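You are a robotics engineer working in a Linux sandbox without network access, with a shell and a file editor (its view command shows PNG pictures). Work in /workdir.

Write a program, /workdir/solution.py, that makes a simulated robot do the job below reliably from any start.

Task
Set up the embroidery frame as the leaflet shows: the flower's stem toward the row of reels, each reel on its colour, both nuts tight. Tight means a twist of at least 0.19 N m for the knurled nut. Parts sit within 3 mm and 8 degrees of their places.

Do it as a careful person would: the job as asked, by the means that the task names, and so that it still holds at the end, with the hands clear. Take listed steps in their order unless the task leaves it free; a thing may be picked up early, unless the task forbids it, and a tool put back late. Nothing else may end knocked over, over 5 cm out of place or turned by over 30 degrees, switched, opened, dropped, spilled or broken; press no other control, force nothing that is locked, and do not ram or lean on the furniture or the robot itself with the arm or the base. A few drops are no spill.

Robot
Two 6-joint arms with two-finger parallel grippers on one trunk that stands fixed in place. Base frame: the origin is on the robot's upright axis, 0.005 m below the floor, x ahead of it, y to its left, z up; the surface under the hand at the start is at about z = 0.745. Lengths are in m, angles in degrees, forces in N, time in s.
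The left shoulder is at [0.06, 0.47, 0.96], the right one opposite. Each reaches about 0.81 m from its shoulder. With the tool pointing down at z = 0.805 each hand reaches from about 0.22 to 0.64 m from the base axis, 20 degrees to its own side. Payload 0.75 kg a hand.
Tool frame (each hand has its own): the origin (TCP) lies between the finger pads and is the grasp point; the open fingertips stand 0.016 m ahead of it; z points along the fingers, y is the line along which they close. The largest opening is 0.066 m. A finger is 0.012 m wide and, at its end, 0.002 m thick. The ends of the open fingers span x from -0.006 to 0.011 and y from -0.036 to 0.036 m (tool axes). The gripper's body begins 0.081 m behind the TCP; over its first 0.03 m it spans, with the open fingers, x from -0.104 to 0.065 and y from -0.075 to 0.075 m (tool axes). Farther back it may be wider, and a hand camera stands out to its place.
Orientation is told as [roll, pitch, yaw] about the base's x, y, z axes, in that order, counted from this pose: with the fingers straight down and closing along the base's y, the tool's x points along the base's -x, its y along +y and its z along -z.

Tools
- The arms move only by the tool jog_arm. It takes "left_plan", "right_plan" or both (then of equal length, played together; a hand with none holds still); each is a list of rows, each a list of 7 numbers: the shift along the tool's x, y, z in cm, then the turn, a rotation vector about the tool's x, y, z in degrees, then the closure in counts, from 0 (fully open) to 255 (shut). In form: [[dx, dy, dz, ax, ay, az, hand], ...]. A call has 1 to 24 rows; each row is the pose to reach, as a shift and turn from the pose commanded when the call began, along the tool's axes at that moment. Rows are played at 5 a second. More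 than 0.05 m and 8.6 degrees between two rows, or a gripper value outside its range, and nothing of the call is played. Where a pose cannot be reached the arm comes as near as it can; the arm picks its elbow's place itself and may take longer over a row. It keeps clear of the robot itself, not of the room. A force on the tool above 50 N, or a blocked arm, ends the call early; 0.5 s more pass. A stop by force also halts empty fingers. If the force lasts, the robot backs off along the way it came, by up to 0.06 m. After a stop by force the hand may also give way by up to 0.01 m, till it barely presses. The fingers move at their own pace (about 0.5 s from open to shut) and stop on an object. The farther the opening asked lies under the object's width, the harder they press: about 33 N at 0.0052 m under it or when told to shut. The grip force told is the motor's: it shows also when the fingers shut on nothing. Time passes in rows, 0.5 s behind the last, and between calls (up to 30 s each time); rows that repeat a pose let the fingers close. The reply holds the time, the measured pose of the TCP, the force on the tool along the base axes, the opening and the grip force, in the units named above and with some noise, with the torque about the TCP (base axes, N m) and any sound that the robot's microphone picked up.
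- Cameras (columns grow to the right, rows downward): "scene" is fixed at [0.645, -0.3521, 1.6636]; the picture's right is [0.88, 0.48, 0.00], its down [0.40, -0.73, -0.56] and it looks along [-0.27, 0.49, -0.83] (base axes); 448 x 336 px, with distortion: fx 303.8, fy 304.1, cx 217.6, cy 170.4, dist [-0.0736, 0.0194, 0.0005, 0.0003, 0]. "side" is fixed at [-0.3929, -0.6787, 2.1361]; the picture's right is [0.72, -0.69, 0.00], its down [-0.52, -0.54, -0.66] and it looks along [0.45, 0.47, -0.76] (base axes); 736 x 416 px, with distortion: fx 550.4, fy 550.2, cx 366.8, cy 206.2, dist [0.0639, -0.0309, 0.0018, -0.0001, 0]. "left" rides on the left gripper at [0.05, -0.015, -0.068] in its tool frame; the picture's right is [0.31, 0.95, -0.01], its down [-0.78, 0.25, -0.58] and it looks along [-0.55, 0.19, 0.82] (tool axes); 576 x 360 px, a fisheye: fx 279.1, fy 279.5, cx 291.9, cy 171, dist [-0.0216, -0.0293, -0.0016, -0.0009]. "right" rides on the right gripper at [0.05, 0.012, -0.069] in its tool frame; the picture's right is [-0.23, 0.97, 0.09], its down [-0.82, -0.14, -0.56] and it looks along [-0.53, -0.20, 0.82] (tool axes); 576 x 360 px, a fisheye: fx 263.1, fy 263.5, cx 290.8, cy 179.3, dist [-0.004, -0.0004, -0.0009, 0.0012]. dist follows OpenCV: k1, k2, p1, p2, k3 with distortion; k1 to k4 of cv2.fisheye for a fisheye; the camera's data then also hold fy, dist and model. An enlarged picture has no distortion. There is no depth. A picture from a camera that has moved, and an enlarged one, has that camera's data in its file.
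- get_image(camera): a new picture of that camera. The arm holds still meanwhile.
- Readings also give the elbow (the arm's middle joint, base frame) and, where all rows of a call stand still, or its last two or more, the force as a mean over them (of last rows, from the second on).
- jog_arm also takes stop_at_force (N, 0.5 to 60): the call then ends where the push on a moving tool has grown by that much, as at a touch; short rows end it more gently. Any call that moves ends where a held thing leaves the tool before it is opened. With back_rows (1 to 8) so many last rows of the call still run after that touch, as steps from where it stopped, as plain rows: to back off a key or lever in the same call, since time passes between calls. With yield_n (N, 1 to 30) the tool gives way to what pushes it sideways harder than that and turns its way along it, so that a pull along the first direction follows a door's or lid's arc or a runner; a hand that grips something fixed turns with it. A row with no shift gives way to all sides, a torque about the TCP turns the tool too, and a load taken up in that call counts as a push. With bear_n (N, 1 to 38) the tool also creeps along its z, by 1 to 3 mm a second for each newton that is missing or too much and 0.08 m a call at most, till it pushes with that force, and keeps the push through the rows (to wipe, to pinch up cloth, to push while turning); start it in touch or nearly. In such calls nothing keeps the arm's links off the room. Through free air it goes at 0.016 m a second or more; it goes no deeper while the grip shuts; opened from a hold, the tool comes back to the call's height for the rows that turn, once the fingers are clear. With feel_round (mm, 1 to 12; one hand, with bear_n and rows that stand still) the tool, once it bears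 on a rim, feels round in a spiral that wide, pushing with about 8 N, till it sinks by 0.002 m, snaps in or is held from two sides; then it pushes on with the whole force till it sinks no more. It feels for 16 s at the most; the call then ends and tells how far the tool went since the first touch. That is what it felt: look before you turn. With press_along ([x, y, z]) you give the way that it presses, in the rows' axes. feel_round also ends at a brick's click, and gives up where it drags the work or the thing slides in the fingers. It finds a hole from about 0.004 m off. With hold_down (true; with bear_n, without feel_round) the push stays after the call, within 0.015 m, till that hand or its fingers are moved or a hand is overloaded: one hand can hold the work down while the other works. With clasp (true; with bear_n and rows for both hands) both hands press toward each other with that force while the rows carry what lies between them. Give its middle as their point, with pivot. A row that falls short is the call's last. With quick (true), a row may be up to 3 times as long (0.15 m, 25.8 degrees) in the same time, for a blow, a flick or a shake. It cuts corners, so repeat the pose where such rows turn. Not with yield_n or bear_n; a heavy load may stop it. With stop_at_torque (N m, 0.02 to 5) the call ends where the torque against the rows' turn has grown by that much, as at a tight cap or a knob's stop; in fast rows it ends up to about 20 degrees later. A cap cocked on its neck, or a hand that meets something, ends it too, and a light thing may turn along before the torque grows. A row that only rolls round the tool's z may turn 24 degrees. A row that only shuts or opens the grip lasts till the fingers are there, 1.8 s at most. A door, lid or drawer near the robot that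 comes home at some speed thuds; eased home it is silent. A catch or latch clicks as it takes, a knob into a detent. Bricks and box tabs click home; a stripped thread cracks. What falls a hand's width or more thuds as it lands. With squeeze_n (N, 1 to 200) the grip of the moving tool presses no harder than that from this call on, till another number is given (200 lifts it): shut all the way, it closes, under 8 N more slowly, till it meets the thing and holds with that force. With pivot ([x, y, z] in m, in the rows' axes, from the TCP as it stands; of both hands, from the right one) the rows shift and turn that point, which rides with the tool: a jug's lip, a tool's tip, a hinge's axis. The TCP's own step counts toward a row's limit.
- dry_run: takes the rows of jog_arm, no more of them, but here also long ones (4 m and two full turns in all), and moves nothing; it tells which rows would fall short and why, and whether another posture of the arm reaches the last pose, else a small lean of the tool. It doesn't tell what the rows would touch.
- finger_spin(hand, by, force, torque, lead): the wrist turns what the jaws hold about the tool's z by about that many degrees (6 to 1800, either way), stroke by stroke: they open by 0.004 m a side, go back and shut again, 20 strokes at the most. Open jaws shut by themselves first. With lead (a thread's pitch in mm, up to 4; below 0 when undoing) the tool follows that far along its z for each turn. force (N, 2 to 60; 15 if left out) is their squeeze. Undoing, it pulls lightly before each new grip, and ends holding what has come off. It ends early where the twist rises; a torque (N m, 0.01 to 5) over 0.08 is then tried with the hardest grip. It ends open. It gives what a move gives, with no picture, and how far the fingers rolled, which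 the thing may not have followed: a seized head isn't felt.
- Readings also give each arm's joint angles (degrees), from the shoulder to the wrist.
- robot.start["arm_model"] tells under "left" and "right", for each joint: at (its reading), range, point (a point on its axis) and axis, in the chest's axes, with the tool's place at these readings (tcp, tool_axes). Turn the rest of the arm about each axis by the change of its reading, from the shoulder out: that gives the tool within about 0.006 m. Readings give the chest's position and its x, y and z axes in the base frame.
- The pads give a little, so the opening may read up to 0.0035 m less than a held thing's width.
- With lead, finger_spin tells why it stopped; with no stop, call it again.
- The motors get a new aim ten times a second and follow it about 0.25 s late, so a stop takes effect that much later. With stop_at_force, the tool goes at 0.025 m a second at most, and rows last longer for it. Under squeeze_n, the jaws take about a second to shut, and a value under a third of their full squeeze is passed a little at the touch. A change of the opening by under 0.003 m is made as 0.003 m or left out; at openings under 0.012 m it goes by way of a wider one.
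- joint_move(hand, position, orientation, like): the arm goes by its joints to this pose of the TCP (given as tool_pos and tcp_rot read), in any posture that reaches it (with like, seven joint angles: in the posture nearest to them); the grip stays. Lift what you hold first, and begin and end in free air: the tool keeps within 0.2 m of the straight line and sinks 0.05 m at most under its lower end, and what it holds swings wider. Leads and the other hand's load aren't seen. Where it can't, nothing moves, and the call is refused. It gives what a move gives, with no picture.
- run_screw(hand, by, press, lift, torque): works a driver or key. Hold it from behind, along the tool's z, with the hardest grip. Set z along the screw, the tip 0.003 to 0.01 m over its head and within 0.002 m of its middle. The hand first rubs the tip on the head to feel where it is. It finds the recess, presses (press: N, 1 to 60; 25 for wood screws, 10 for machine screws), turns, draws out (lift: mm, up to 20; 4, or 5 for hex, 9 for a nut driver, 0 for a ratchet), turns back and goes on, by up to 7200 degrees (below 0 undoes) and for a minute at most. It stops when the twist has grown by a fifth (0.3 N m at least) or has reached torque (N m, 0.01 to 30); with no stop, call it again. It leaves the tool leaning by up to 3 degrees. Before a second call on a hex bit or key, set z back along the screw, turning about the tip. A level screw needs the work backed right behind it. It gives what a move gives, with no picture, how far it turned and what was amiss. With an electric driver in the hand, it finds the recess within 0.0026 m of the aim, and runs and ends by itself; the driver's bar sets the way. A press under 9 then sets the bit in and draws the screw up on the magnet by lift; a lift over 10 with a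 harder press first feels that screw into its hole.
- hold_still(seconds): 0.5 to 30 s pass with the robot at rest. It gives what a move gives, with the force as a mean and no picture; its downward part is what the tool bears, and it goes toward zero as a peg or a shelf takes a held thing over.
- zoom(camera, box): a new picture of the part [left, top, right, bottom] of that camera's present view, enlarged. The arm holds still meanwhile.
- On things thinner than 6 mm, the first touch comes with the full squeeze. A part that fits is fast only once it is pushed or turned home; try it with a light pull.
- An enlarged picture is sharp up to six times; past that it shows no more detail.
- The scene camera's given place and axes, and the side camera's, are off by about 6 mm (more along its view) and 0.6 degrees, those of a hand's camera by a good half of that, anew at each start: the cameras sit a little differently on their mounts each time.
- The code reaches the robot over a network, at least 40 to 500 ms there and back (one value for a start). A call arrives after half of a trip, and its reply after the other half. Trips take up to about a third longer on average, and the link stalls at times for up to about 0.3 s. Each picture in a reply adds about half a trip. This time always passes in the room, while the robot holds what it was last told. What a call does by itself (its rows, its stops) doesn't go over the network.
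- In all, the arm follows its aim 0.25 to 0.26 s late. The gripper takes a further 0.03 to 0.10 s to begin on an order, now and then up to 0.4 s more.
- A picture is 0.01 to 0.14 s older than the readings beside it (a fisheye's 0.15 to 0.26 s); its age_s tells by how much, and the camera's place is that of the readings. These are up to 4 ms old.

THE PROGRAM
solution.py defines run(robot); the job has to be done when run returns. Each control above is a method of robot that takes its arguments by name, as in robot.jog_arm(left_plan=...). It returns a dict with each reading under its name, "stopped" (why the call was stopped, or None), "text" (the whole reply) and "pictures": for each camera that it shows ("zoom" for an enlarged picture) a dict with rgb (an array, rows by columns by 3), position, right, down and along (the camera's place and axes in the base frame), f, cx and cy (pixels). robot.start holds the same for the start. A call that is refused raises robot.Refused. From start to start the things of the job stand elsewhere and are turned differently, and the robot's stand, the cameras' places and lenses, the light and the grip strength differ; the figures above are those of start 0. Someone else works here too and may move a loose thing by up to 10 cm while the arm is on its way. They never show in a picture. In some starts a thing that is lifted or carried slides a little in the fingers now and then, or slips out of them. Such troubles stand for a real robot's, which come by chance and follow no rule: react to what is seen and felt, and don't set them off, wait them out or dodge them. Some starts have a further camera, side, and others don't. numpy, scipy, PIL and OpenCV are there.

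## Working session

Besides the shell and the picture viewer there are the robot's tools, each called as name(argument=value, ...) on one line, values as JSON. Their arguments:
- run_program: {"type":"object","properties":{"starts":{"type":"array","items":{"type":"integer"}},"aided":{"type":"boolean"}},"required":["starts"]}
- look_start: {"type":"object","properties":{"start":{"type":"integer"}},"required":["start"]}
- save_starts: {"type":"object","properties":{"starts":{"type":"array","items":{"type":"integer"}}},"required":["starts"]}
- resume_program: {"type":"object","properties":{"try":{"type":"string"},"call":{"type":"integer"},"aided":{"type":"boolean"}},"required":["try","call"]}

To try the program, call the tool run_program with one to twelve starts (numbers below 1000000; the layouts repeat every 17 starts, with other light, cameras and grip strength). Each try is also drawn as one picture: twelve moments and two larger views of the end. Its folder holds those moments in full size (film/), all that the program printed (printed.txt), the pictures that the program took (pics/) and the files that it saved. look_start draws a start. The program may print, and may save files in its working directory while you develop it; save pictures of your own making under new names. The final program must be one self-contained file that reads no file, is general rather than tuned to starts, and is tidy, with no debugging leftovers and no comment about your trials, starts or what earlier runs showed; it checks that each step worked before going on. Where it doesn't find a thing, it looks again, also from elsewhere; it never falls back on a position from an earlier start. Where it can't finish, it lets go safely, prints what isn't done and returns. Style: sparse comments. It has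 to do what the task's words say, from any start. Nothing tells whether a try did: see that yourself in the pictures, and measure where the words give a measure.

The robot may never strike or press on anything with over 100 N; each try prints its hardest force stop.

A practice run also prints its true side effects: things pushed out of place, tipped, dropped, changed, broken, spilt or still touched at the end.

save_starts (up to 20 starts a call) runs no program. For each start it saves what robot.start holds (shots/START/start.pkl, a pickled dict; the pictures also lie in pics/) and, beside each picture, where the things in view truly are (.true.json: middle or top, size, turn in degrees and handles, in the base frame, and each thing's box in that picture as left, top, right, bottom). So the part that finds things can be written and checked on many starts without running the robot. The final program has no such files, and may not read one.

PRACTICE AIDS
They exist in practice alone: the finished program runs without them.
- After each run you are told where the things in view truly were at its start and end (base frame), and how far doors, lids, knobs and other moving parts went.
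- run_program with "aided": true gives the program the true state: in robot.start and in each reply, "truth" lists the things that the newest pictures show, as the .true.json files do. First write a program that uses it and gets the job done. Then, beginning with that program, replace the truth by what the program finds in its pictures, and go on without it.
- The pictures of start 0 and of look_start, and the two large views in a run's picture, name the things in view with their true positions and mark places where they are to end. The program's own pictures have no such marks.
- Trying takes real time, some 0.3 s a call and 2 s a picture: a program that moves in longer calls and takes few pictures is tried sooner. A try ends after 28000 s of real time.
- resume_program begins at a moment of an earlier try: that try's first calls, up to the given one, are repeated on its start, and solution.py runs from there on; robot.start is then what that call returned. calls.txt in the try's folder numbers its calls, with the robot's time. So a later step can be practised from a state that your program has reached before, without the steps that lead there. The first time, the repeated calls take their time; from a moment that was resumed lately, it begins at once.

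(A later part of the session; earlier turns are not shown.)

run_program(starts=[200,201,202,203,205,206,208,209,212,213,214,216], aided=true)

```text
start 200: the program ran to its end; ended at 1409 s after 631 calls; force stops 0; side effects: hf nut1 was dropped, not set down; picture: runs/029_start200/film.png
truly, at the start (base frame, m): hoop frame base middle [0.447, 0.179, 0.802], turned -97.0 degrees; frame post middle [0.284, -0.088, 0.77], turned -93.0 degrees; frame post middle [0.278, 0.121, 0.77], turned -174.0 degrees; hoop cradle middle [0.383, 0.432, 0.755], turned -66.0 degrees; hooped flower embroidery middle [0.49, -0.115, 0.753], turned -48.0 degrees; clamp ring middle [0.629, 0.425, 0.75], turned 165.0 degrees; yellow floss reel middle [0.26, -0.183, 0.764], turned -55.0 degrees; pink floss reel middle [0.51, -0.265, 0.764], turned 118.0 degrees; green floss reel middle [0.318, -0.039, 0.764], turned 47.0 degrees; pincushion middle [0.369, -0.126, 0.763], turned -174.0 degrees; knurled nut middle [0.286, 0.046, 0.753], turned 99.0 degrees; knurled nut middle [0.312, -0.182, 0.753], turned -85.0 degrees; embroidery frame leaflet middle [0.714, 0.028, 0.878], turned -95.0 degrees
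truly, at the end (base frame, m): hoop frame base middle [0.449, 0.179, 0.802], turned -97.0 degrees; frame post middle [0.469, 0.087, 0.794], turned -70.0 degrees; frame post middle [0.492, 0.263, 0.794], turned -136.0 degrees; hoop cradle middle [0.48, 0.174, 0.828], turned -97.0 degrees; hooped flower embroidery middle [0.481, 0.175, 0.83], turned -97.0 degrees; clamp ring middle [0.481, 0.174, 0.843], turned 83.0 degrees; yellow floss reel middle [0.387, 0.286, 0.788], turned 54.0 degrees; pink floss reel middle [0.381, 0.242, 0.788], turned -160.0 degrees; green floss reel middle [0.375, 0.197, 0.788], turned 55.0 degrees; pincushion middle [0.37, 0.115, 0.787], turned 164.0 degrees; knurled nut middle [0.492, 0.263, 0.856], turned 82.0 degrees; knurled nut middle [0.586, 0.061, 0.753], turned 107.0 degrees; blank card middle [0.36, -0.606, 0.758], turned -60.0 degrees
Stopped: no arm can carry the nut.
Not done: nut.
calls 631, real 1316 s, cpu 148 s

start 201: the program ran to its end; ended at 1339 s after 615 calls; force stops 0; side effects: none; picture: runs/029_start201/film.png
truly, at the start (base frame, m): hoop frame base middle [0.405, 0.166, 0.805], turned -89.0 degrees; frame post middle [0.339, -0.16, 0.772], turned -85.0 degrees; frame post middle [0.248, -0.085, 0.772], turned -98.0 degrees; hoop cradle middle [0.262, 0.444, 0.756], turned -94.0 degrees; hooped flower embroidery middle [0.478, -0.103, 0.754], turned -63.0 degrees; clamp ring middle [0.58, 0.434, 0.751], turned 39.0 degrees; yellow floss reel middle [0.224, -0.008, 0.765], turned 143.0 degrees; green floss reel middle [0.43, -0.231, 0.765], turned -125.0 degrees; pink floss reel middle [0.24, 0.081, 0.765], turned -117.0 degrees; pincushion middle [0.351, -0.051, 0.765],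 turned -86.0 degrees; knurled nut middle [0.225, -0.24, 0.754], turned -134.0 degrees; knurled nut middle [0.335, -0.27, 0.754], turned -113.0 degrees; embroidery frame leaflet middle [0.653, 0.059, 0.878], turned -89.0 degrees; grey thread cone middle [0.387, 0.673, 0.804], turned -76.0 degrees
truly, at the end (base frame, m): hoop frame base middle [0.405, 0.167, 0.805], turned -90.0 degrees; frame post middle [0.438, 0.261, 0.797], turned -115.0 degrees; frame post middle [0.439, 0.073, 0.797], turned -53.0 degrees; hoop cradle middle [0.438, 0.167, 0.833], turned -90.0 degrees; hooped flower embroidery middle [0.438, 0.167, 0.835], turned -90.0 degrees; clamp ring middle [0.438, 0.167, 0.849], turned -90.0 degrees; yellow floss reel middle [0.326, 0.27, 0.791], turned -96.0 degrees; green floss reel middle [0.326, 0.223, 0.791], turned 13.0 degrees; pink floss reel middle [0.327, 0.176, 0.791], turned 3.0 degrees; pincushion middle [0.331, 0.087, 0.79], turned -55.0 degrees; knurled nut middle [0.44, 0.073, 0.862], turned 165.0 degrees; knurled nut middle [0.438, 0.261, 0.862], turned 15.0 degrees; blank card middle [0.308, -0.603, 0.759], turned -102.0 degrees; grey thread cone middle [0.387, 0.673, 0.804], turned -76.0 degrees; pattern card middle [0.561, -0.632, 0.759], turned -70.0 degrees
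The frame is set up.
calls 615, real 1553 s, cpu 101 s

start 202: the program ran to its end; ended at 1128 s after 566 calls; force stops 0; side effects: none; picture: runs/029_start202/film.png
truly, at the start (base frame, m): hoop frame base middle [0.415, 0.02, 0.79], turned 104.0 degrees; frame post middle [0.379, -0.378, 0.757], turned 65.0 degrees; frame post middle [0.322, -0.167, 0.757], turned -49.0 degrees; hoop cradle middle [0.266, 0.283, 0.742], turned -77.0 degrees; hooped flower embroidery middle [0.562, -0.222, 0.74], turned -37.0 degrees; clamp ring middle [0.514, 0.276, 0.736], turned 17.0 degrees; yellow floss reel middle [0.449, -0.377, 0.751], turned 85.0 degrees; pink floss reel middle [0.363, -0.246, 0.751], turned -118.0 degrees; green floss reel middle [0.421, -0.322, 0.751], turned -36.0 degrees; pincushion middle [0.542, 0.162, 0.75], turned 21.0 degrees; knurled nut middle [0.383, -0.16, 0.739], turned -107.0 degrees; knurled nut middle [0.528, -0.344, 0.739], turned -34.0 degrees; embroidery frame leaflet middle [0.717, -0.017, 0.864], turned -78.0 degrees
truly, at the end (base frame, m): hoop frame base middle [0.415, 0.021, 0.79], turned 104.0 degrees; frame post middle [0.36, 0.104, 0.782], turned -175.0 degrees; frame post middle [0.405, -0.077, 0.782], turned -65.0 degrees; hoop cradle middle [0.383, 0.013, 0.818], turned -76.0 degrees; hooped flower embroidery middle [0.383, 0.015, 0.82], turned 103.0 degrees; clamp ring middle [0.383, 0.014, 0.833], turned -76.0 degrees; yellow floss reel middle [0.516, -0.059, 0.776], turned 174.0 degrees; pink floss reel middle [0.504, -0.014, 0.776], turned -133.0 degrees; green floss reel middle [0.493, 0.031, 0.776], turned -37.0 degrees; pincushion middle [0.466, 0.115, 0.775], turned 6.0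 degrees; knurled nut middle [0.405, -0.077, 0.846], turned 135.0 degrees; knurled nut middle [0.36, 0.103, 0.846], turned 36.0 degrees; chalk box middle [0.293, 0.751, 0.76], turned -69.0 degrees; mailer leaflet middle [0.563, 0.735, 0.864], turned -78.0 degrees
The frame is set up.
calls 566, real 1445 s, cpu 50 s

start 203: the program ran to its end; ended at 1618 s after 854 calls; force stops 0; side effects: none; picture: runs/029_start203/film.png
truly, at the start (base frame, m): hoop frame base middle [0.398, 0.057, 0.799], turned -85.0 degrees; frame post middle [0.32, -0.203, 0.764], turned -74.0 degrees; frame post middle [0.259, -0.319, 0.764], turned -86.0 degrees; hoop cradle middle [0.279, 0.317, 0.748], turned -96.0 degrees; hooped flower embroidery middle [0.49, -0.2, 0.746], turned -53.0 degrees; clamp ring middle [0.502, 0.352, 0.743], turned 42.0 degrees; yellow floss reel middle [0.359, -0.177, 0.758], turned -51.0 degrees; pink floss reel middle [0.346, -0.242, 0.758], turned -92.0 degrees; green floss reel middle [0.232, -0.123, 0.758], turned 39.0 degrees; pincushion middle [0.396, -0.356, 0.757], turned -76.0 degrees; knurled nut middle [0.461, -0.393, 0.745], turned 170.0 degrees; knurled nut middle [0.464, -0.316, 0.745], turned 128.0 degrees
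truly, at the end (base frame, m): hoop frame base middle [0.398, 0.057, 0.799], turned -85.0 degrees; frame post middle [0.442, -0.035, 0.79], turned -25.0 degrees; frame post middle [0.423, 0.157, 0.79], turned 39.0 degrees; hoop cradle middle [0.433, 0.061, 0.827], turned 96.0 degrees; hooped flower embroidery middle [0.433, 0.062, 0.829], turned -85.0 degrees; clamp ring middle [0.433, 0.06, 0.844], turned -85.0 degrees; yellow floss reel middle [0.308, 0.157, 0.783], turned -137.0 degrees; pink floss reel middle [0.312, 0.108, 0.783], turned -131.0 degrees; green floss reel middle [0.316, 0.06, 0.783], turned -75.0 degrees; pincushion middle [0.328, -0.029, 0.782], turned -40.0 degrees; knurled nut middle [0.247, 0.0, 0.745], turned 31.0 degrees; knurled nut middle [0.423, 0.157, 0.863], turned -44.0 degrees; grey thread cone middle [0.466, 0.639, 0.799], turned 152.0 degrees; blank card middle [0.344, -0.705, 0.75], turned -70.0 degrees
truly, parts that move: pink mailer right inner wall turns from 90 (shut) to 0 (open) degrees: 0 at the start, 0 to 0 on the way, 0 at the end
Stopped: the left hand presses on something.
Not done: nut, nut.
calls 854, real 1537 s, cpu 171 s

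start 205: the program ran to its end; ended at 1578 s after 776 calls; force stops 0; side effects: none; picture: runs/029_start205/film.png
truly, at the start (base frame, m): hoop frame base middle [0.494, 0.039, 0.806], turned -119.0 degrees; frame post middle [0.355, -0.245, 0.772], turned 156.0 degrees; frame post middle [0.255, -0.325, 0.772], turned -134.0 degrees; hoop cradle middle [0.51, 0.362, 0.756], turned -119.0 degrees; hooped flower embroidery middle [0.502, -0.223, 0.754], turned -71.0 degrees; clamp ring middle [0.731, 0.302, 0.751], turned 17.0 degrees; pink floss reel middle [0.34, -0.288, 0.765], turned 118.0 degrees; green floss reel middle [0.48, -0.384, 0.765], turned 94.0 degrees; yellow floss reel middle [0.298, -0.063, 0.765], turned -101.0 degrees; pincushion middle [0.385, -0.38, 0.765], turned 8.0 degrees; knurled nut middle [0.263, -0.22, 0.753], turned -66.0 degrees; knurled nut middle [0.34, -0.345, 0.753], turned 173.0 degrees; black thread cone middle [0.461, -0.56, 0.808], turned -163.0 degrees; blank card middle [0.231, -0.692, 0.758], turned -117.0 degrees; pattern card middle [0.481, -0.743, 0.758], turned -77.0 degrees
truly, at the end (base frame, m): hoop frame base middle [0.495, 0.041, 0.806], turned -121.0 degrees; frame post middle [0.574, 0.105, 0.797], turned -160.0 degrees; frame post middle [0.476, -0.059, 0.797], turned -1.0 degrees; hoop cradle middle [0.525, 0.023, 0.835], turned 59.0 degrees; hooped flower embroidery middle [0.526, 0.024, 0.837], turned -121.0 degrees; clamp ring middle [0.525, 0.023, 0.851], turned 59.0 degrees; pink floss reel middle [0.481, 0.173, 0.791], turned 162.0 degrees; green floss reel middle [0.456, 0.132, 0.791], turned 123.0 degrees; yellow floss reel middle [0.432, 0.091, 0.791], turned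 -115.0 degrees; pincushion middle [0.39, 0.011, 0.79], turned 97.0 degrees; knurled nut middle [0.574, 0.106, 0.864], turned -32.0 degrees; knurled nut middle [0.476, -0.059, 0.864], turned -112.0 degrees; black thread cone middle [0.461, -0.56, 0.808], turned -163.0 degrees; blank card middle [0.231, -0.692, 0.758], turned -117.0 degrees
The frame is set up.
calls 776, real 1940 s, cpu 74 s

start 206: the program ran to its end; ended at 1563 s after 687 calls; force stops 0; side effects: none; picture: runs/029_start206/film.png
truly, at the start (base frame, m): hoop frame base middle [0.48, -0.008, 0.79], turned -108.0 degrees; frame post middle [0.293, -0.093, 0.76], turned 7.0 degrees; frame post middle [0.206, -0.373, 0.76], turned 160.0 degrees; hoop cradle middle [0.377, 0.298, 0.747], turned -96.0 degrees; hooped flower embroidery middle [0.461, -0.249, 0.745], turned -171.0 degrees; clamp ring middle [0.725, 0.225, 0.742], turned -38.0 degrees; pink floss reel middle [0.34, -0.237, 0.755], turned -144.0 degrees; green floss reel middle [0.254, -0.276, 0.755], turned 14.0 degrees; yellow floss reel middle [0.45, -0.446, 0.755], turned 149.0 degrees; pincushion middle [0.427, -0.391, 0.754], turned -172.0 degrees; knurled nut middle [0.364, -0.399, 0.744], turned -169.0 degrees; knurled nut middle [0.27, -0.36, 0.744], turned 40.0 degrees; embroidery frame leaflet middle [0.677, -0.216, 0.87], turned -100.0 degrees
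truly, at the end (base frame, m): hoop frame base middle [0.484, -0.006, 0.79], turned -109.0 degrees; frame post middle [0.539, 0.063, 0.783], turned 33.0 degrees; frame post middle [0.485, -0.095, 0.783], turned 78.0 degrees; hoop cradle middle [0.513, -0.015, 0.815], turned 71.0 degrees; hooped flower embroidery middle [0.512, -0.016, 0.817], turned -109.0 degrees; clamp ring middle [0.513, -0.016, 0.829], turned -109.0 degrees; pink floss reel middle [0.448, 0.104, 0.777], turned -44.0 degrees; green floss reel middle [0.434, 0.064, 0.777], turned -80.0 degrees; yellow floss reel middle [0.421, 0.025, 0.777], turned -122.0 degrees; pincushion middle [0.4, -0.05, 0.776], turned -132.0 degrees; knurled nut middle [0.486, -0.095, 0.841], turned 127.0 degrees; knurled nut middle [0.54, 0.063, 0.841], turned -57.0 degrees; pencil cup middle [0.514, 0.514, 0.785], turned -66.0 degrees; bead box middle [0.483, 0.709, 0.746], turned 87.0 degrees
The frame is set up.
calls 687, real 2024 s, cpu 96 s

start 208: the program ran to its end; ended at 1428 s after 632 calls; force stops 0; side effects: none; picture: runs/029_start208/film.png
truly, at the start (base frame, m): hoop frame base middle [0.433, 0.048, 0.803], turned -79.0 degrees; frame post middle [0.56, -0.117, 0.768], turned -84.0 degrees; frame post middle [0.35, -0.311, 0.768], turned -62.0 degrees; hoop cradle middle [0.307, 0.343, 0.752], turned -105.0 degrees; hooped flower embroidery middle [0.611, 0.35, 0.749], turned 108.0 degrees; clamp ring middle [0.496, -0.264, 0.746], turned 124.0 degrees; yellow floss reel middle [0.304, -0.137, 0.761], turned 2.0 degrees; green floss reel middle [0.491, -0.126, 0.761], turned 28.0 degrees; pink floss reel middle [0.257, -0.218, 0.761], turned -65.0 degrees; pincushion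 middle [0.352, -0.174, 0.761], turned -43.0 degrees; knurled nut middle [0.362, -0.239, 0.749], turned -19.0 degrees; knurled nut middle [0.283, -0.33, 0.749], turned -133.0 degrees; embroidery frame leaflet middle [0.697, -0.055, 0.874], turned -88.0 degrees
truly, at the end (base frame, m): hoop frame base middle [0.434, 0.042, 0.803], turned -80.0 degrees; frame post middle [0.486, -0.046, 0.794], turned -74.0 degrees; frame post middle [0.451, 0.144, 0.794], turned 24.0 degrees; hoop cradle middle [0.468, 0.048, 0.831], turned 100.0 degrees; hooped flower embroidery middle [0.468, 0.048, 0.833], turned -82.0 degrees; clamp ring middle [0.469, 0.049, 0.848], turned 100.0 degrees; yellow floss reel middle [0.335, 0.133, 0.787], turned 45.0 degrees; green floss reel middle [0.344, 0.086, 0.787], turned 56.0 degrees; pink floss reel middle [0.352, 0.039, 0.787], turned -127.0 degrees; pincushion middle [0.373, -0.049, 0.786], turned -35.0 degrees; knurled nut middle [0.451, 0.144, 0.861], turned 128.0 degrees; knurled nut middle [0.485, -0.047, 0.861], turned 78.0 degrees; grey thread cone middle [0.544, -0.516, 0.804], turned 150.0 degrees; blank card middle [0.426, -0.714, 0.754], turned -69.0 degrees
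The frame is set up.
calls 632, real 1763 s, cpu 61 s

start 209: the program ran to its end; ended at 1459 s after 735 calls; force stops 0; side effects: none; picture: runs/029_start209/film.png
truly, at the start (base frame, m): hoop frame base middle [0.412, 0.07, 0.796], turned 172.0 degrees; frame post middle [0.41, -0.308, 0.761], turned -61.0 degrees; frame post middle [0.388, -0.146, 0.761], turned -18.0 degrees; hoop cradle middle [0.361, 0.332, 0.745], turned -106.0 degrees; hooped flower embroidery middle [0.513, -0.183, 0.743], turned -63.0 degrees; clamp ring middle [0.567, 0.362, 0.74], turned -46.0 degrees; green floss reel middle [0.397, -0.209, 0.755], turned 39.0 degrees; yellow floss reel middle [0.306, -0.108, 0.755], turned 176.0 degrees; pink floss reel middle [0.376, -0.371, 0.755], turned -121.0 degrees; pincushion middle [0.323, -0.287, 0.754], turned -2.0 degrees; knurled nut middle [0.396, -0.253, 0.743], turned 138.0 degrees; knurled nut middle [0.471, -0.3, 0.743], turned -12.0 degrees
truly, at the end (base frame, m): hoop frame base middle [0.417, 0.073, 0.796], turned 173.0 degrees; frame post middle [0.317, 0.051, 0.787], turned -38.0 degrees; frame post middle [0.509, 0.026, 0.787], turned 35.0 degrees; hoop cradle middle [0.413, 0.038, 0.825], turned -7.0 degrees; hooped flower embroidery middle [0.413, 0.038, 0.827], turned 172.0 degrees; clamp ring middle [0.413, 0.038, 0.841], turned -7.0 degrees; green floss reel middle [0.534, 0.139, 0.781], turned 46.0 degrees; yellow floss reel middle [0.486, 0.145, 0.781], turned -177.0 degrees; pink floss reel middle [0.438, 0.152, 0.781], turned -84.0 degrees; pincushion middle [0.347, 0.158, 0.78], turned 96.0 degrees; knurled nut middle [0.508, 0.026, 0.854], turned -177.0 degrees; knurled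 nut middle [0.317, 0.051, 0.854], turned -46.0 degrees; black thread cone middle [0.499, -0.511, 0.796], turned -155.0 degrees; blank card middle [0.361, -0.663, 0.748], turned -81.0 degrees; pencil cup middle [0.555, 0.596, 0.782], turned -145.0 degrees
The frame is set up.
calls 735, real 1799 s, cpu 70 s

start 212: the program ran to its end; ended at 1379 s after 727 calls; force stops 0; side effects: none; picture: runs/029_start212/film.png
truly, at the start (base frame, m): hoop frame base middle [0.463, 0.057, 0.808], turned -99.0 degrees; frame post middle [0.415, -0.317, 0.774], turned -176.0 degrees; frame post middle [0.388, -0.241, 0.774], turned 95.0 degrees; hoop cradle middle [0.4, 0.357, 0.758], turned -98.0 degrees; hooped flower embroidery middle [0.528, -0.195, 0.756], turned -105.0 degrees; clamp ring middle [0.592, 0.307, 0.753], turned -107.0 degrees; yellow floss reel middle [0.563, -0.357, 0.767], turned 157.0 degrees; green floss reel middle [0.288, -0.342, 0.767], turned 160.0 degrees; pink floss reel middle [0.406, -0.186, 0.767], turned 174.0 degrees; pincushion middle [0.393, -0.369, 0.767], turned 24.0 degrees; knurled nut middle [0.333, -0.174, 0.755], turned -129.0 degrees; knurled nut middle [0.351, -0.329, 0.755], turned 59.0 degrees; embroidery frame leaflet middle [0.739, -0.067, 0.88], turned -90.0 degrees
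truly, at the end (base frame, m): hoop frame base middle [0.462, 0.056, 0.808], turned -99.0 degrees; frame post middle [0.51, 0.143, 0.799], turned -112.0 degrees; frame post middle [0.48, -0.043, 0.799], turned 71.0 degrees; hoop cradle middle [0.495, 0.05, 0.836], turned 81.0 degrees; hooped flower embroidery middle [0.496, 0.051, 0.838], turned -100.0 degrees; clamp ring middle [0.495, 0.05, 0.852], turned -99.0 degrees; yellow floss reel middle [0.4, 0.172, 0.793], turned -107.0 degrees; green floss reel middle [0.392, 0.125, 0.793], turned 76.0 degrees; pink floss reel middle [0.385, 0.079, 0.793], turned 135.0 degrees; pincushion middle [0.374, -0.01, 0.792], turned 0.0 degrees; knurled nut middle [0.511, 0.144, 0.865], turned -45.0 degrees; knurled nut middle [0.48, -0.043, 0.865], turned -161.0 degrees; blank card middle [0.382, -0.673, 0.76], turned -89.0 degrees
The frame is set up.
calls 727, real 1776 s, cpu 91 s

start 213: the program ran to its end; ended at 1185 s after 563 calls; force stops 0; side effects: none; picture: runs/029_start213/film.png
truly, at the start (base frame, m): hoop frame base middle [0.379, 0.101, 0.794], turned -84.0 degrees; frame post middle [0.318, -0.097, 0.765], turned 16.0 degrees; frame post middle [0.357, -0.204, 0.765], turned -48.0 degrees; hoop cradle middle [0.265, 0.37, 0.751], turned -108.0 degrees; hooped flower embroidery middle [0.464, -0.101, 0.749], turned 17.0 degrees; clamp ring middle [0.503, 0.391, 0.746], turned 35.0 degrees; yellow floss reel middle [0.365, -0.143, 0.759], turned 95.0 degrees; green floss reel middle [0.501, 0.201, 0.759], turned -135.0 degrees; pink floss reel middle [0.547, -0.242, 0.759], turned -99.0 degrees; pincushion middle [0.385, -0.322, 0.758], turned 2.0 degrees; knurled nut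 middle [0.37, -0.267, 0.748], turned -90.0 degrees; knurled nut middle [0.524, -0.172, 0.748], turned 14.0 degrees; embroidery frame leaflet middle [0.676, 0.082, 0.874], turned -78.0 degrees; pencil cup middle [0.628, -0.358, 0.789], turned -166.0 degrees
truly, at the end (base frame, m): hoop frame base middle [0.379, 0.102, 0.794], turned -85.0 degrees; frame post middle [0.402, 0.188, 0.787], turned 20.0 degrees; frame post middle [0.416, 0.022, 0.787], turned -89.0 degrees; hoop cradle middle [0.409, 0.105, 0.819], turned -85.0 degrees; hooped flower embroidery middle [0.408, 0.105, 0.821], turned -85.0 degrees; clamp ring middle [0.409, 0.105, 0.833], turned -85.0 degrees; yellow floss reel middle [0.302, 0.188, 0.781], turned 38.0 degrees; green floss reel middle [0.305, 0.146, 0.781], turned -144.0 degrees; pink floss reel middle [0.309, 0.105, 0.781], turned -64.0 degrees; pincushion middle [0.319, 0.027, 0.781], turned 127.0 degrees; knurled nut middle [0.402, 0.188, 0.845], turned -112.0 degrees; knurled nut middle [0.416, 0.022, 0.845], turned -83.0 degrees; blank card middle [0.46, -0.585, 0.754], turned -47.0 degrees; pencil cup middle [0.628, -0.358, 0.789], turned -166.0 degrees
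The frame is set up.
calls 563, real 1533 s, cpu 93 s

start 214: the program ran to its end; ended at 1224 s after 645 calls; force stops 0; side effects: none; picture: runs/029_start214/film.png
truly, at the start (base frame, m): hoop frame base middle [0.394, -0.106, 0.802], turned -90.0 degrees; frame post middle [0.39, -0.446, 0.771], turned -83.0 degrees; frame post middle [0.265, -0.34, 0.771], turned -64.0 degrees; hoop cradle middle [0.306, 0.207, 0.756], turned -78.0 degrees; hooped flower embroidery middle [0.52, -0.36, 0.754], turned -46.0 degrees; clamp ring middle [0.543, 0.224, 0.751], turned 48.0 degrees; yellow floss reel middle [0.545, -0.117, 0.765], turned 1.0 degrees; green floss reel middle [0.35, -0.276, 0.765], turned 51.0 degrees; pink floss reel middle [0.384, -0.337, 0.765], turned 27.0 degrees; pincushion middle [0.402, -0.278, 0.764], turned 87.0 degrees; knurled nut middle [0.387, -0.514, 0.754], turned -93.0 degrees; knurled nut middle [0.455, -0.492, 0.754], turned 178.0 degrees; embroidery frame leaflet middle [0.695, -0.174, 0.879], turned -86.0 degrees; pencil cup middle [0.68, 0.132, 0.794], turned -178.0 degrees
truly, at the end (base frame, m): hoop frame base middle [0.393, -0.105, 0.802], turned -90.0 degrees; frame post middle [0.425, -0.018, 0.794], turned -9.0 degrees; frame post middle [0.425, -0.191, 0.794], turned -65.0 degrees; hoop cradle middle [0.425, -0.104, 0.828], turned 90.0 degrees; hooped flower embroidery middle [0.424, -0.104, 0.83], turned -89.0 degrees; clamp ring middle [0.425, -0.104, 0.843], turned 90.0 degrees; yellow floss reel middle [0.321, -0.007, 0.788], turned -14.0 degrees; green floss reel middle [0.321, -0.051, 0.788], turned 125.0 degrees; pink floss reel middle [0.32, -0.095, 0.788], turned 60.0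 degrees; pincushion middle [0.324, -0.177, 0.787], turned 87.0 degrees; knurled nut middle [0.425, -0.192, 0.855], turned 147.0 degrees; knurled nut middle [0.425, -0.017, 0.855], turned 102.0 degrees; bead box middle [0.264, 0.634, 0.766], turned -78.0 degrees; chalk box middle [0.373, 0.642, 0.755], turned -170.0 degrees; mailer leaflet middle [0.638, 0.595, 0.879], turned -86.0 degrees; pink mailer right inner wall middle [0.321, 0.745, 0.748], turned to 0.0 degrees (shut 90.0, open 0.0)
truly, parts that move: pink mailer right inner wall turns from 90 (shut) to 0 (open) degrees: 0 at the start, 0 to 0 on the way, 0 at the end
The frame is set up.
calls 645, real 1568 s, cpu 69 s

start 216: the program ran to its end; ended at 1096 s after 593 calls; force stops 0; side effects: none; picture: runs/029_start216/film.png
truly, at the start (base frame, m): hoop frame base middle [0.473, 0.049, 0.803], turned 174.0 degrees; frame post middle [0.343, -0.183, 0.769], turned -107.0 degrees; frame post middle [0.31, -0.242, 0.769], turned -120.0 degrees; hoop cradle middle [0.434, 0.348, 0.754], turned -83.0 degrees; hooped flower embroidery middle [0.713, 0.37, 0.752], turned -7.0 degrees; clamp ring middle [0.533, -0.218, 0.748], turned 84.0 degrees; green floss reel middle [0.457, -0.379, 0.763], turned 5.0 degrees; pink floss reel middle [0.422, -0.236, 0.763], turned 153.0 degrees; yellow floss reel middle [0.583, -0.377, 0.763], turned 61.0 degrees; pincushion middle [0.371, -0.358, 0.762], turned -11.0 degrees; knurled nut middle [0.362, -0.287, 0.751], turned -85.0 degrees; knurled nut middle [0.431, -0.139, 0.751], turned 44.0 degrees
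truly, at the end (base frame, m): hoop frame base middle [0.483, 0.044, 0.803], turned 175.0 degrees; frame post middle [0.573, 0.001, 0.794], turned 172.0 degrees; frame post middle [0.387, 0.019, 0.794], turned -143.0 degrees; hoop cradle middle [0.48, 0.011, 0.83], turned -5.0 degrees; hooped flower embroidery middle [0.713, 0.37, 0.752], turned -7.0 degrees; clamp ring middle [0.533, -0.218, 0.748], turned 84.0 degrees; green floss reel middle [0.593, 0.111, 0.788], turned 149.0 degrees; pink floss reel middle [0.547, 0.116, 0.788], turned -137.0 degrees; yellow floss reel middle [0.501, 0.12, 0.788], turned 12.0 degrees; pincushion middle [0.412, 0.125, 0.787], turned 13.0 degrees; knurled nut middle [0.362, -0.287, 0.751], turned -85.0 degrees; knurled nut middle [0.431, -0.139, 0.751], turned 44.0 degrees; grey thread cone middle [0.545, 0.572, 0.801], turned 110.0 degrees; blank card middle [0.334, -0.713, 0.756], turned -90.0 degrees
Stopped: the cradle is nowhere to be seen.
Not done: cradle, hoop, ring, nut, nut.
calls 593, real 1003 s, cpu 109 s
```

```bash
cd /workdir && ls runs | tail -15 && wc -l src/*.py && cat dev/hooks.py && cat dev/build.sh
```

```text
028_start144
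028_start145
028_start146
029_start200
029_start201
029_start202
029_start203
029_start205
029_start206
029_start208
029_start209
029_start212
029_start213
029_start214
029_start216
  198 src/a_geom.py
  125 src/b_solids.py
   89 src/c_shapes.py
   81 src/d_track.py
  333 src/e_world.py
  201 src/f_find.py
  202 src/g_arm.py
  249 src/h_plan.py
  155 src/i_scout.py
  355 src/j_job.py
 1988 total


# ======== practice hooks (not in the final program)
import pickle, traceback, time, os, sys
np.set_printoptions(precision=1, suppress=True, linewidth=200)
cv2.setNumThreads(1)
NAMES={'hoop frame base':'base','frame post':'post','hoop cradle':'cradle','hooped flower embroidery':'hoop','clamp ring':'ring','yellow floss reel':'yellow','green floss reel':'green','pink floss reel':'pink','pincushion':'cushion','knurled nut':'nut','embroidery frame leaflet':'leaflet'}
U6=np.array([MM]*3+[DEG]*3)
class Recorder:
    def __init__(self, robot):
        self._r, self.start, self.Refused, self.log = robot, robot.start, robot.Refused, [('start', {}, robot.start)]
        self.truth=[];self.n=0;self.t=0
    def __getattr__(self, name):
        def call(**k):
            try: r = getattr(self._r, name)(**k)
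            except self.Refused as e:
                self.log.append((name, k, {'refused': str(e)})); dbg('REFUSED', name, e); raise
            self.n+=1;self.t=r.get('time_s',self.t)
            if r.get('pictures'):
                self.truth=r.get('truth',[])
                for t in self.truth:
                    if t['name'] in NAMES and t['tilt']>20 and (key:=(t['name'],round(t['centre'][0],2),round(t['centre'][1],2))) not in SEEN: SEEN.add(key);dbg('TIPPED',t['name'],t['centre'],t['tilt'])
            if r.get('stopped'): dbg('STOPPED',name,r['stopped'].split(';')[0])
            extra=[l for l in r['text'].split('\n') if l and not l.startswith(('left_','right_','time_s','chest')) and 'joints allow' not in l and 'stopped in' not in l]
            if name not in('get_image','zoom','joint_move') and (name!='jog_arm' or extra): dbg('TEXT',name,extra)
            self.log.append((name, k, r)); return r
        return call
REC = JOB = OUT = None;SEEN=set()
def dbg(*a):
    print(f'[{REC.n} {REC.t:.0f}s]',*a,file=OUT,flush=True)
def nm(it): return it if isinstance(it,str) else it.kind
def true_of(b):
    w=JOB.world;T=w.pose(b);c=apply(T,UP*(ROD_TOP if b.kind=='base' else HEIGHT[b.kind])*MM*w.scale/2)
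    ts=[t for t in REC.truth if NAMES.get(t['name'])==b.kind]
    if not ts: return None,c
    return min(ts,key=lambda t:norm(t['centre']-c)),c
def err(b):
    if not b.known: return 'unknown'
    t,c=true_of(b)
    if t is None: return ''
    tb,cb=true_of(JOB.world.base)
    if tb: JOB.off=cb-tb['centre']
    T=JOB.world.pose(b)
    return f"{b.kind} err {(c-t['centre']-getattr(JOB,'off',0))/MM} tilt {np.arccos(min(T[2,2],1))/DEG:.1f}/{t['tilt']}"+(f" yaw {heading(T)/DEG:.1f}/{t['yaw']}" if b.kind in WALLS else '')
def wrapm(cls,name,after=None,before=None):
    f=getattr(cls,name,None)
    if f is None: return
    def g(*a,**k):
        if before: before(*a,**k)
        r=f(*a,**k)
        if after: after(r,*a,**k)
        return r
    setattr(cls,name,g)
def snapshot():
    w=JOB.world;ix=lambda p:w.bodies.index(p) if isinstance(p,Body) else p
    return pickle.dumps(dict(w={k:v for k,v in w.__dict__.items() if k not in('bodies','base')},b=[(ix(b.parent),b.local) for b in w.bodies],missed=[b.missed for b in w.bodies],
        a={h:{k:v for k,v in a.__dict__.items() if k not in('rig','world')} for h,a in JOB.arms.items()},parked=JOB.parked,tight=[ix(b) for b in getattr(JOB,'tight',[])],lens={c:{k:v for k,v in s.__dict__.items() if k not in('soft','rgb')} for c,s in JOB.rig.lenses.items()},fixed=JOB.rig.fixed))
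def restore(robot,blob):
    global JOB
    d=pickle.loads(blob);rig=Rig.__new__(Rig);rig.robot,rig.world,rig.last,rig.fixed=robot,World(),{},d['fixed'];w=rig.world;w.__dict__.update(d['w'])
    for b,(p,l) in zip(w.bodies,d['b']): b.parent,b.local=w.bodies[p] if isinstance(p,int) else p,l
    for b,m in zip(w.bodies,d.get('missed',[])): b.missed=m
    w.base.solids=base_solids(w.pegs);rig.lenses={}
    for c,v in d['lens'].items(): s=rig.lenses[c]=Shot.__new__(Shot);s.__dict__.update(v)
    rig.arms={h:Arm(rig,h) for h in HANDS}
    for h,v in d['a'].items(): rig.arms[h].__dict__.update(v)
    real=globals()['Rig'];globals()['Rig']=lambda r:rig;JOB=Job(robot);globals()['Rig']=real;JOB.parked=d['parked'];JOB.tight={w.bodies[i]:True for i in d.get('tight',[])};return JOB
SNAP={}
def mark(tag): SNAP[('mark',REC.n)]=snapshot();dbg('=== MARK',tag)
def setjob(r,self,*a): globals()['JOB']=self
wrapm(Scout,'__init__',setjob)
for _n in('picture','close_up'): wrapm(Rig,_n,lambda *a,**k:JOB and SNAP.__setitem__(('pic',len(REC.log)-1),snapshot()))
wrapm(World,'observe',lambda r,w,sh,*a,**k:dbg('  see',sh.camera,'z' if sh.model is None else '',' '.join(f'{nm(k)[:4]}:{v[0]:.2f}/{v[1]}' for k,v in r.items()),*[f'| {err(b)} doubt {w.doubt(b,w.base,w.pose(b)[:3,3])/MM:.2f}' for b in w.bodies if b.known and b.parent in HANDS]))
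wrapm(Sight,'anchor',lambda r,s:dbg('  anchor',s.shot.camera,r))
wrapm(Sight,'find',lambda r,s,b,*a,**k:r and dbg('  found',b.kind,*a,err(b) if b.kind!='leaflet' else ''))
wrapm(Planner,'carry',lambda r,p,b,*a,**k:dbg('carry',b.kind,r[0].hand,f'cost {r[0].cost:.1f} tilt {np.arcsin(-r[0].grasp.tool[2,0])/DEG:.0f}',r[1],r[0].goal[:3,3].round(3).tolist(),'tips',quarters(r[0].source),quarters(r[0].goal),f'w {r[0].grasp.width:.3f}'))
wrapm(Arm,'nudge',None,lambda a,e,*x,**k:dbg('    nudge',e/U6))
wrapm(Arm,'grip',lambda r,a,*x,**k:dbg('  grip',a.hand,f'{a.opening/MM:.1f} -> {a.width/MM:.1f}',a.rig.last[a.hand+'_gripper_force']))
wrapm(Arm,'follow',lambda r,a,path,*x,**k:dbg('    moved',a.hand,len(path),'miss',gap(forward(a.hand,path[-1]),forward(a.hand,a.q))/U6,'F',a.rig.last[a.hand+'_contact_force']))
def seated(j,s):
    if not s.body.known: return 'unknown'
    return gap(j.seat(s),j.world.pose(s.body)@pose(R=rot_z(0 if s.body.kind=='hoop' else heading(j.world.pose(j.world.base))-heading(j.world.pose(s.body)))))/U6
wrapm(Job,'advance',lambda r,j,s:dbg('seat error',seated(j,s),j.done(s)),lambda j,s:mark('advance '+nm(s.body)))
def tn(b):
    t=true_of(b)[0];tb=true_of(JOB.world.base)[0]
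    return t and (t['centre'][2],t['yaw'],t['tilt']),tb and (tb['centre'][:2],tb['yaw'])
wrapm(Job,'turn',lambda r,j,arm,n,a,s,t,*x:dbg(f'turn {a/DEG:.0f} {t} stop {bool(r)} w {arm.width} Tz',j.rig.last[arm.hand+'_ft_torque'][2],'before',tn(n)))
wrapm(Planner,'stroke',lambda r,*a:dbg('stroke',r[0].hand,f'tilt {np.arcsin(-r[1][2,0])/DEG:.0f}',r[2]))
wrapm(Job,'release',lambda r,j,arm,b,*a,**k:dbg('placed',err(b),j.world.x[b.slot]/U6))
def rel(j,b,m):
    T=j.world.pose(b);v=T[:3,3]-SHOULDER[b.parent];return (apply(T,probes(b))-apply(m(),probes(b)))@rot_z(np.arctan2(v[1],v[0]))/MM
wrapm(Job,'thrust',lambda r,j,arm,b,m,a,acc:dbg('thrust',b.kind,acc,a/MM,r,*rel(j,b,m)))
wrapm(Job,'coax',lambda r,j,arm,b,m:dbg('coax',b.kind,not j.caught(b,m()).any(),*rel(j,b,m)))
wrapm(Sight,'retrieve',lambda r,s,b,*a:dbg('RETRIEVE',b.kind,r,err(b)))
wrapm(Scout,'survey',lambda r,s:dbg('surveyed',f'scale {s.world.scale:.3f}',sorted(s.world.anchored)),lambda s:dbg('SURVEY'))
wrapm(Scout,'study',lambda r,s,sh,*a:(m:=[b.kind for b in s.world.bodies if b.missed and b.known]) and dbg('MISSED',m))
wrapm(Job,'enter',lambda *a,**k:dbg('entered'),lambda *a,**k:dbg('enter'))
_init=Trouble.__init__
Trouble.__init__=lambda self,*a:(_init(self,*a),dbg('TROUBLE',*a))[0]
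_run = run
def run(robot):
    global REC, OUT
    REC = Recorder(robot); t = time.time(); OUT=open('dbg.txt','w')
    try: _run(REC)
    except Exception: print(traceback.format_exc()[-150:]);dbg(traceback.format_exc())
    if JOB: mark('end')
    for l in REC.log:
        for p in l[2].get('pictures',{}).values(): p['rgb']=cv2.imencode('.png',p['rgb'])[1]
    pickle.dump(REC.log, open('log.pkl', 'wb'));pickle.dump(SNAP,open('snap.pkl','wb'))
    print('calls %d, real %.0f s, cpu %.0f s' % (REC.n,time.time() - t, time.process_time()))
#!/bin/bash
# usage: build.sh [extra files appended before the hooks]
cd /workdir; cat src/*.py "$@" dev/hooks.py > solution.py; python3 -m py_compile solution.py
```

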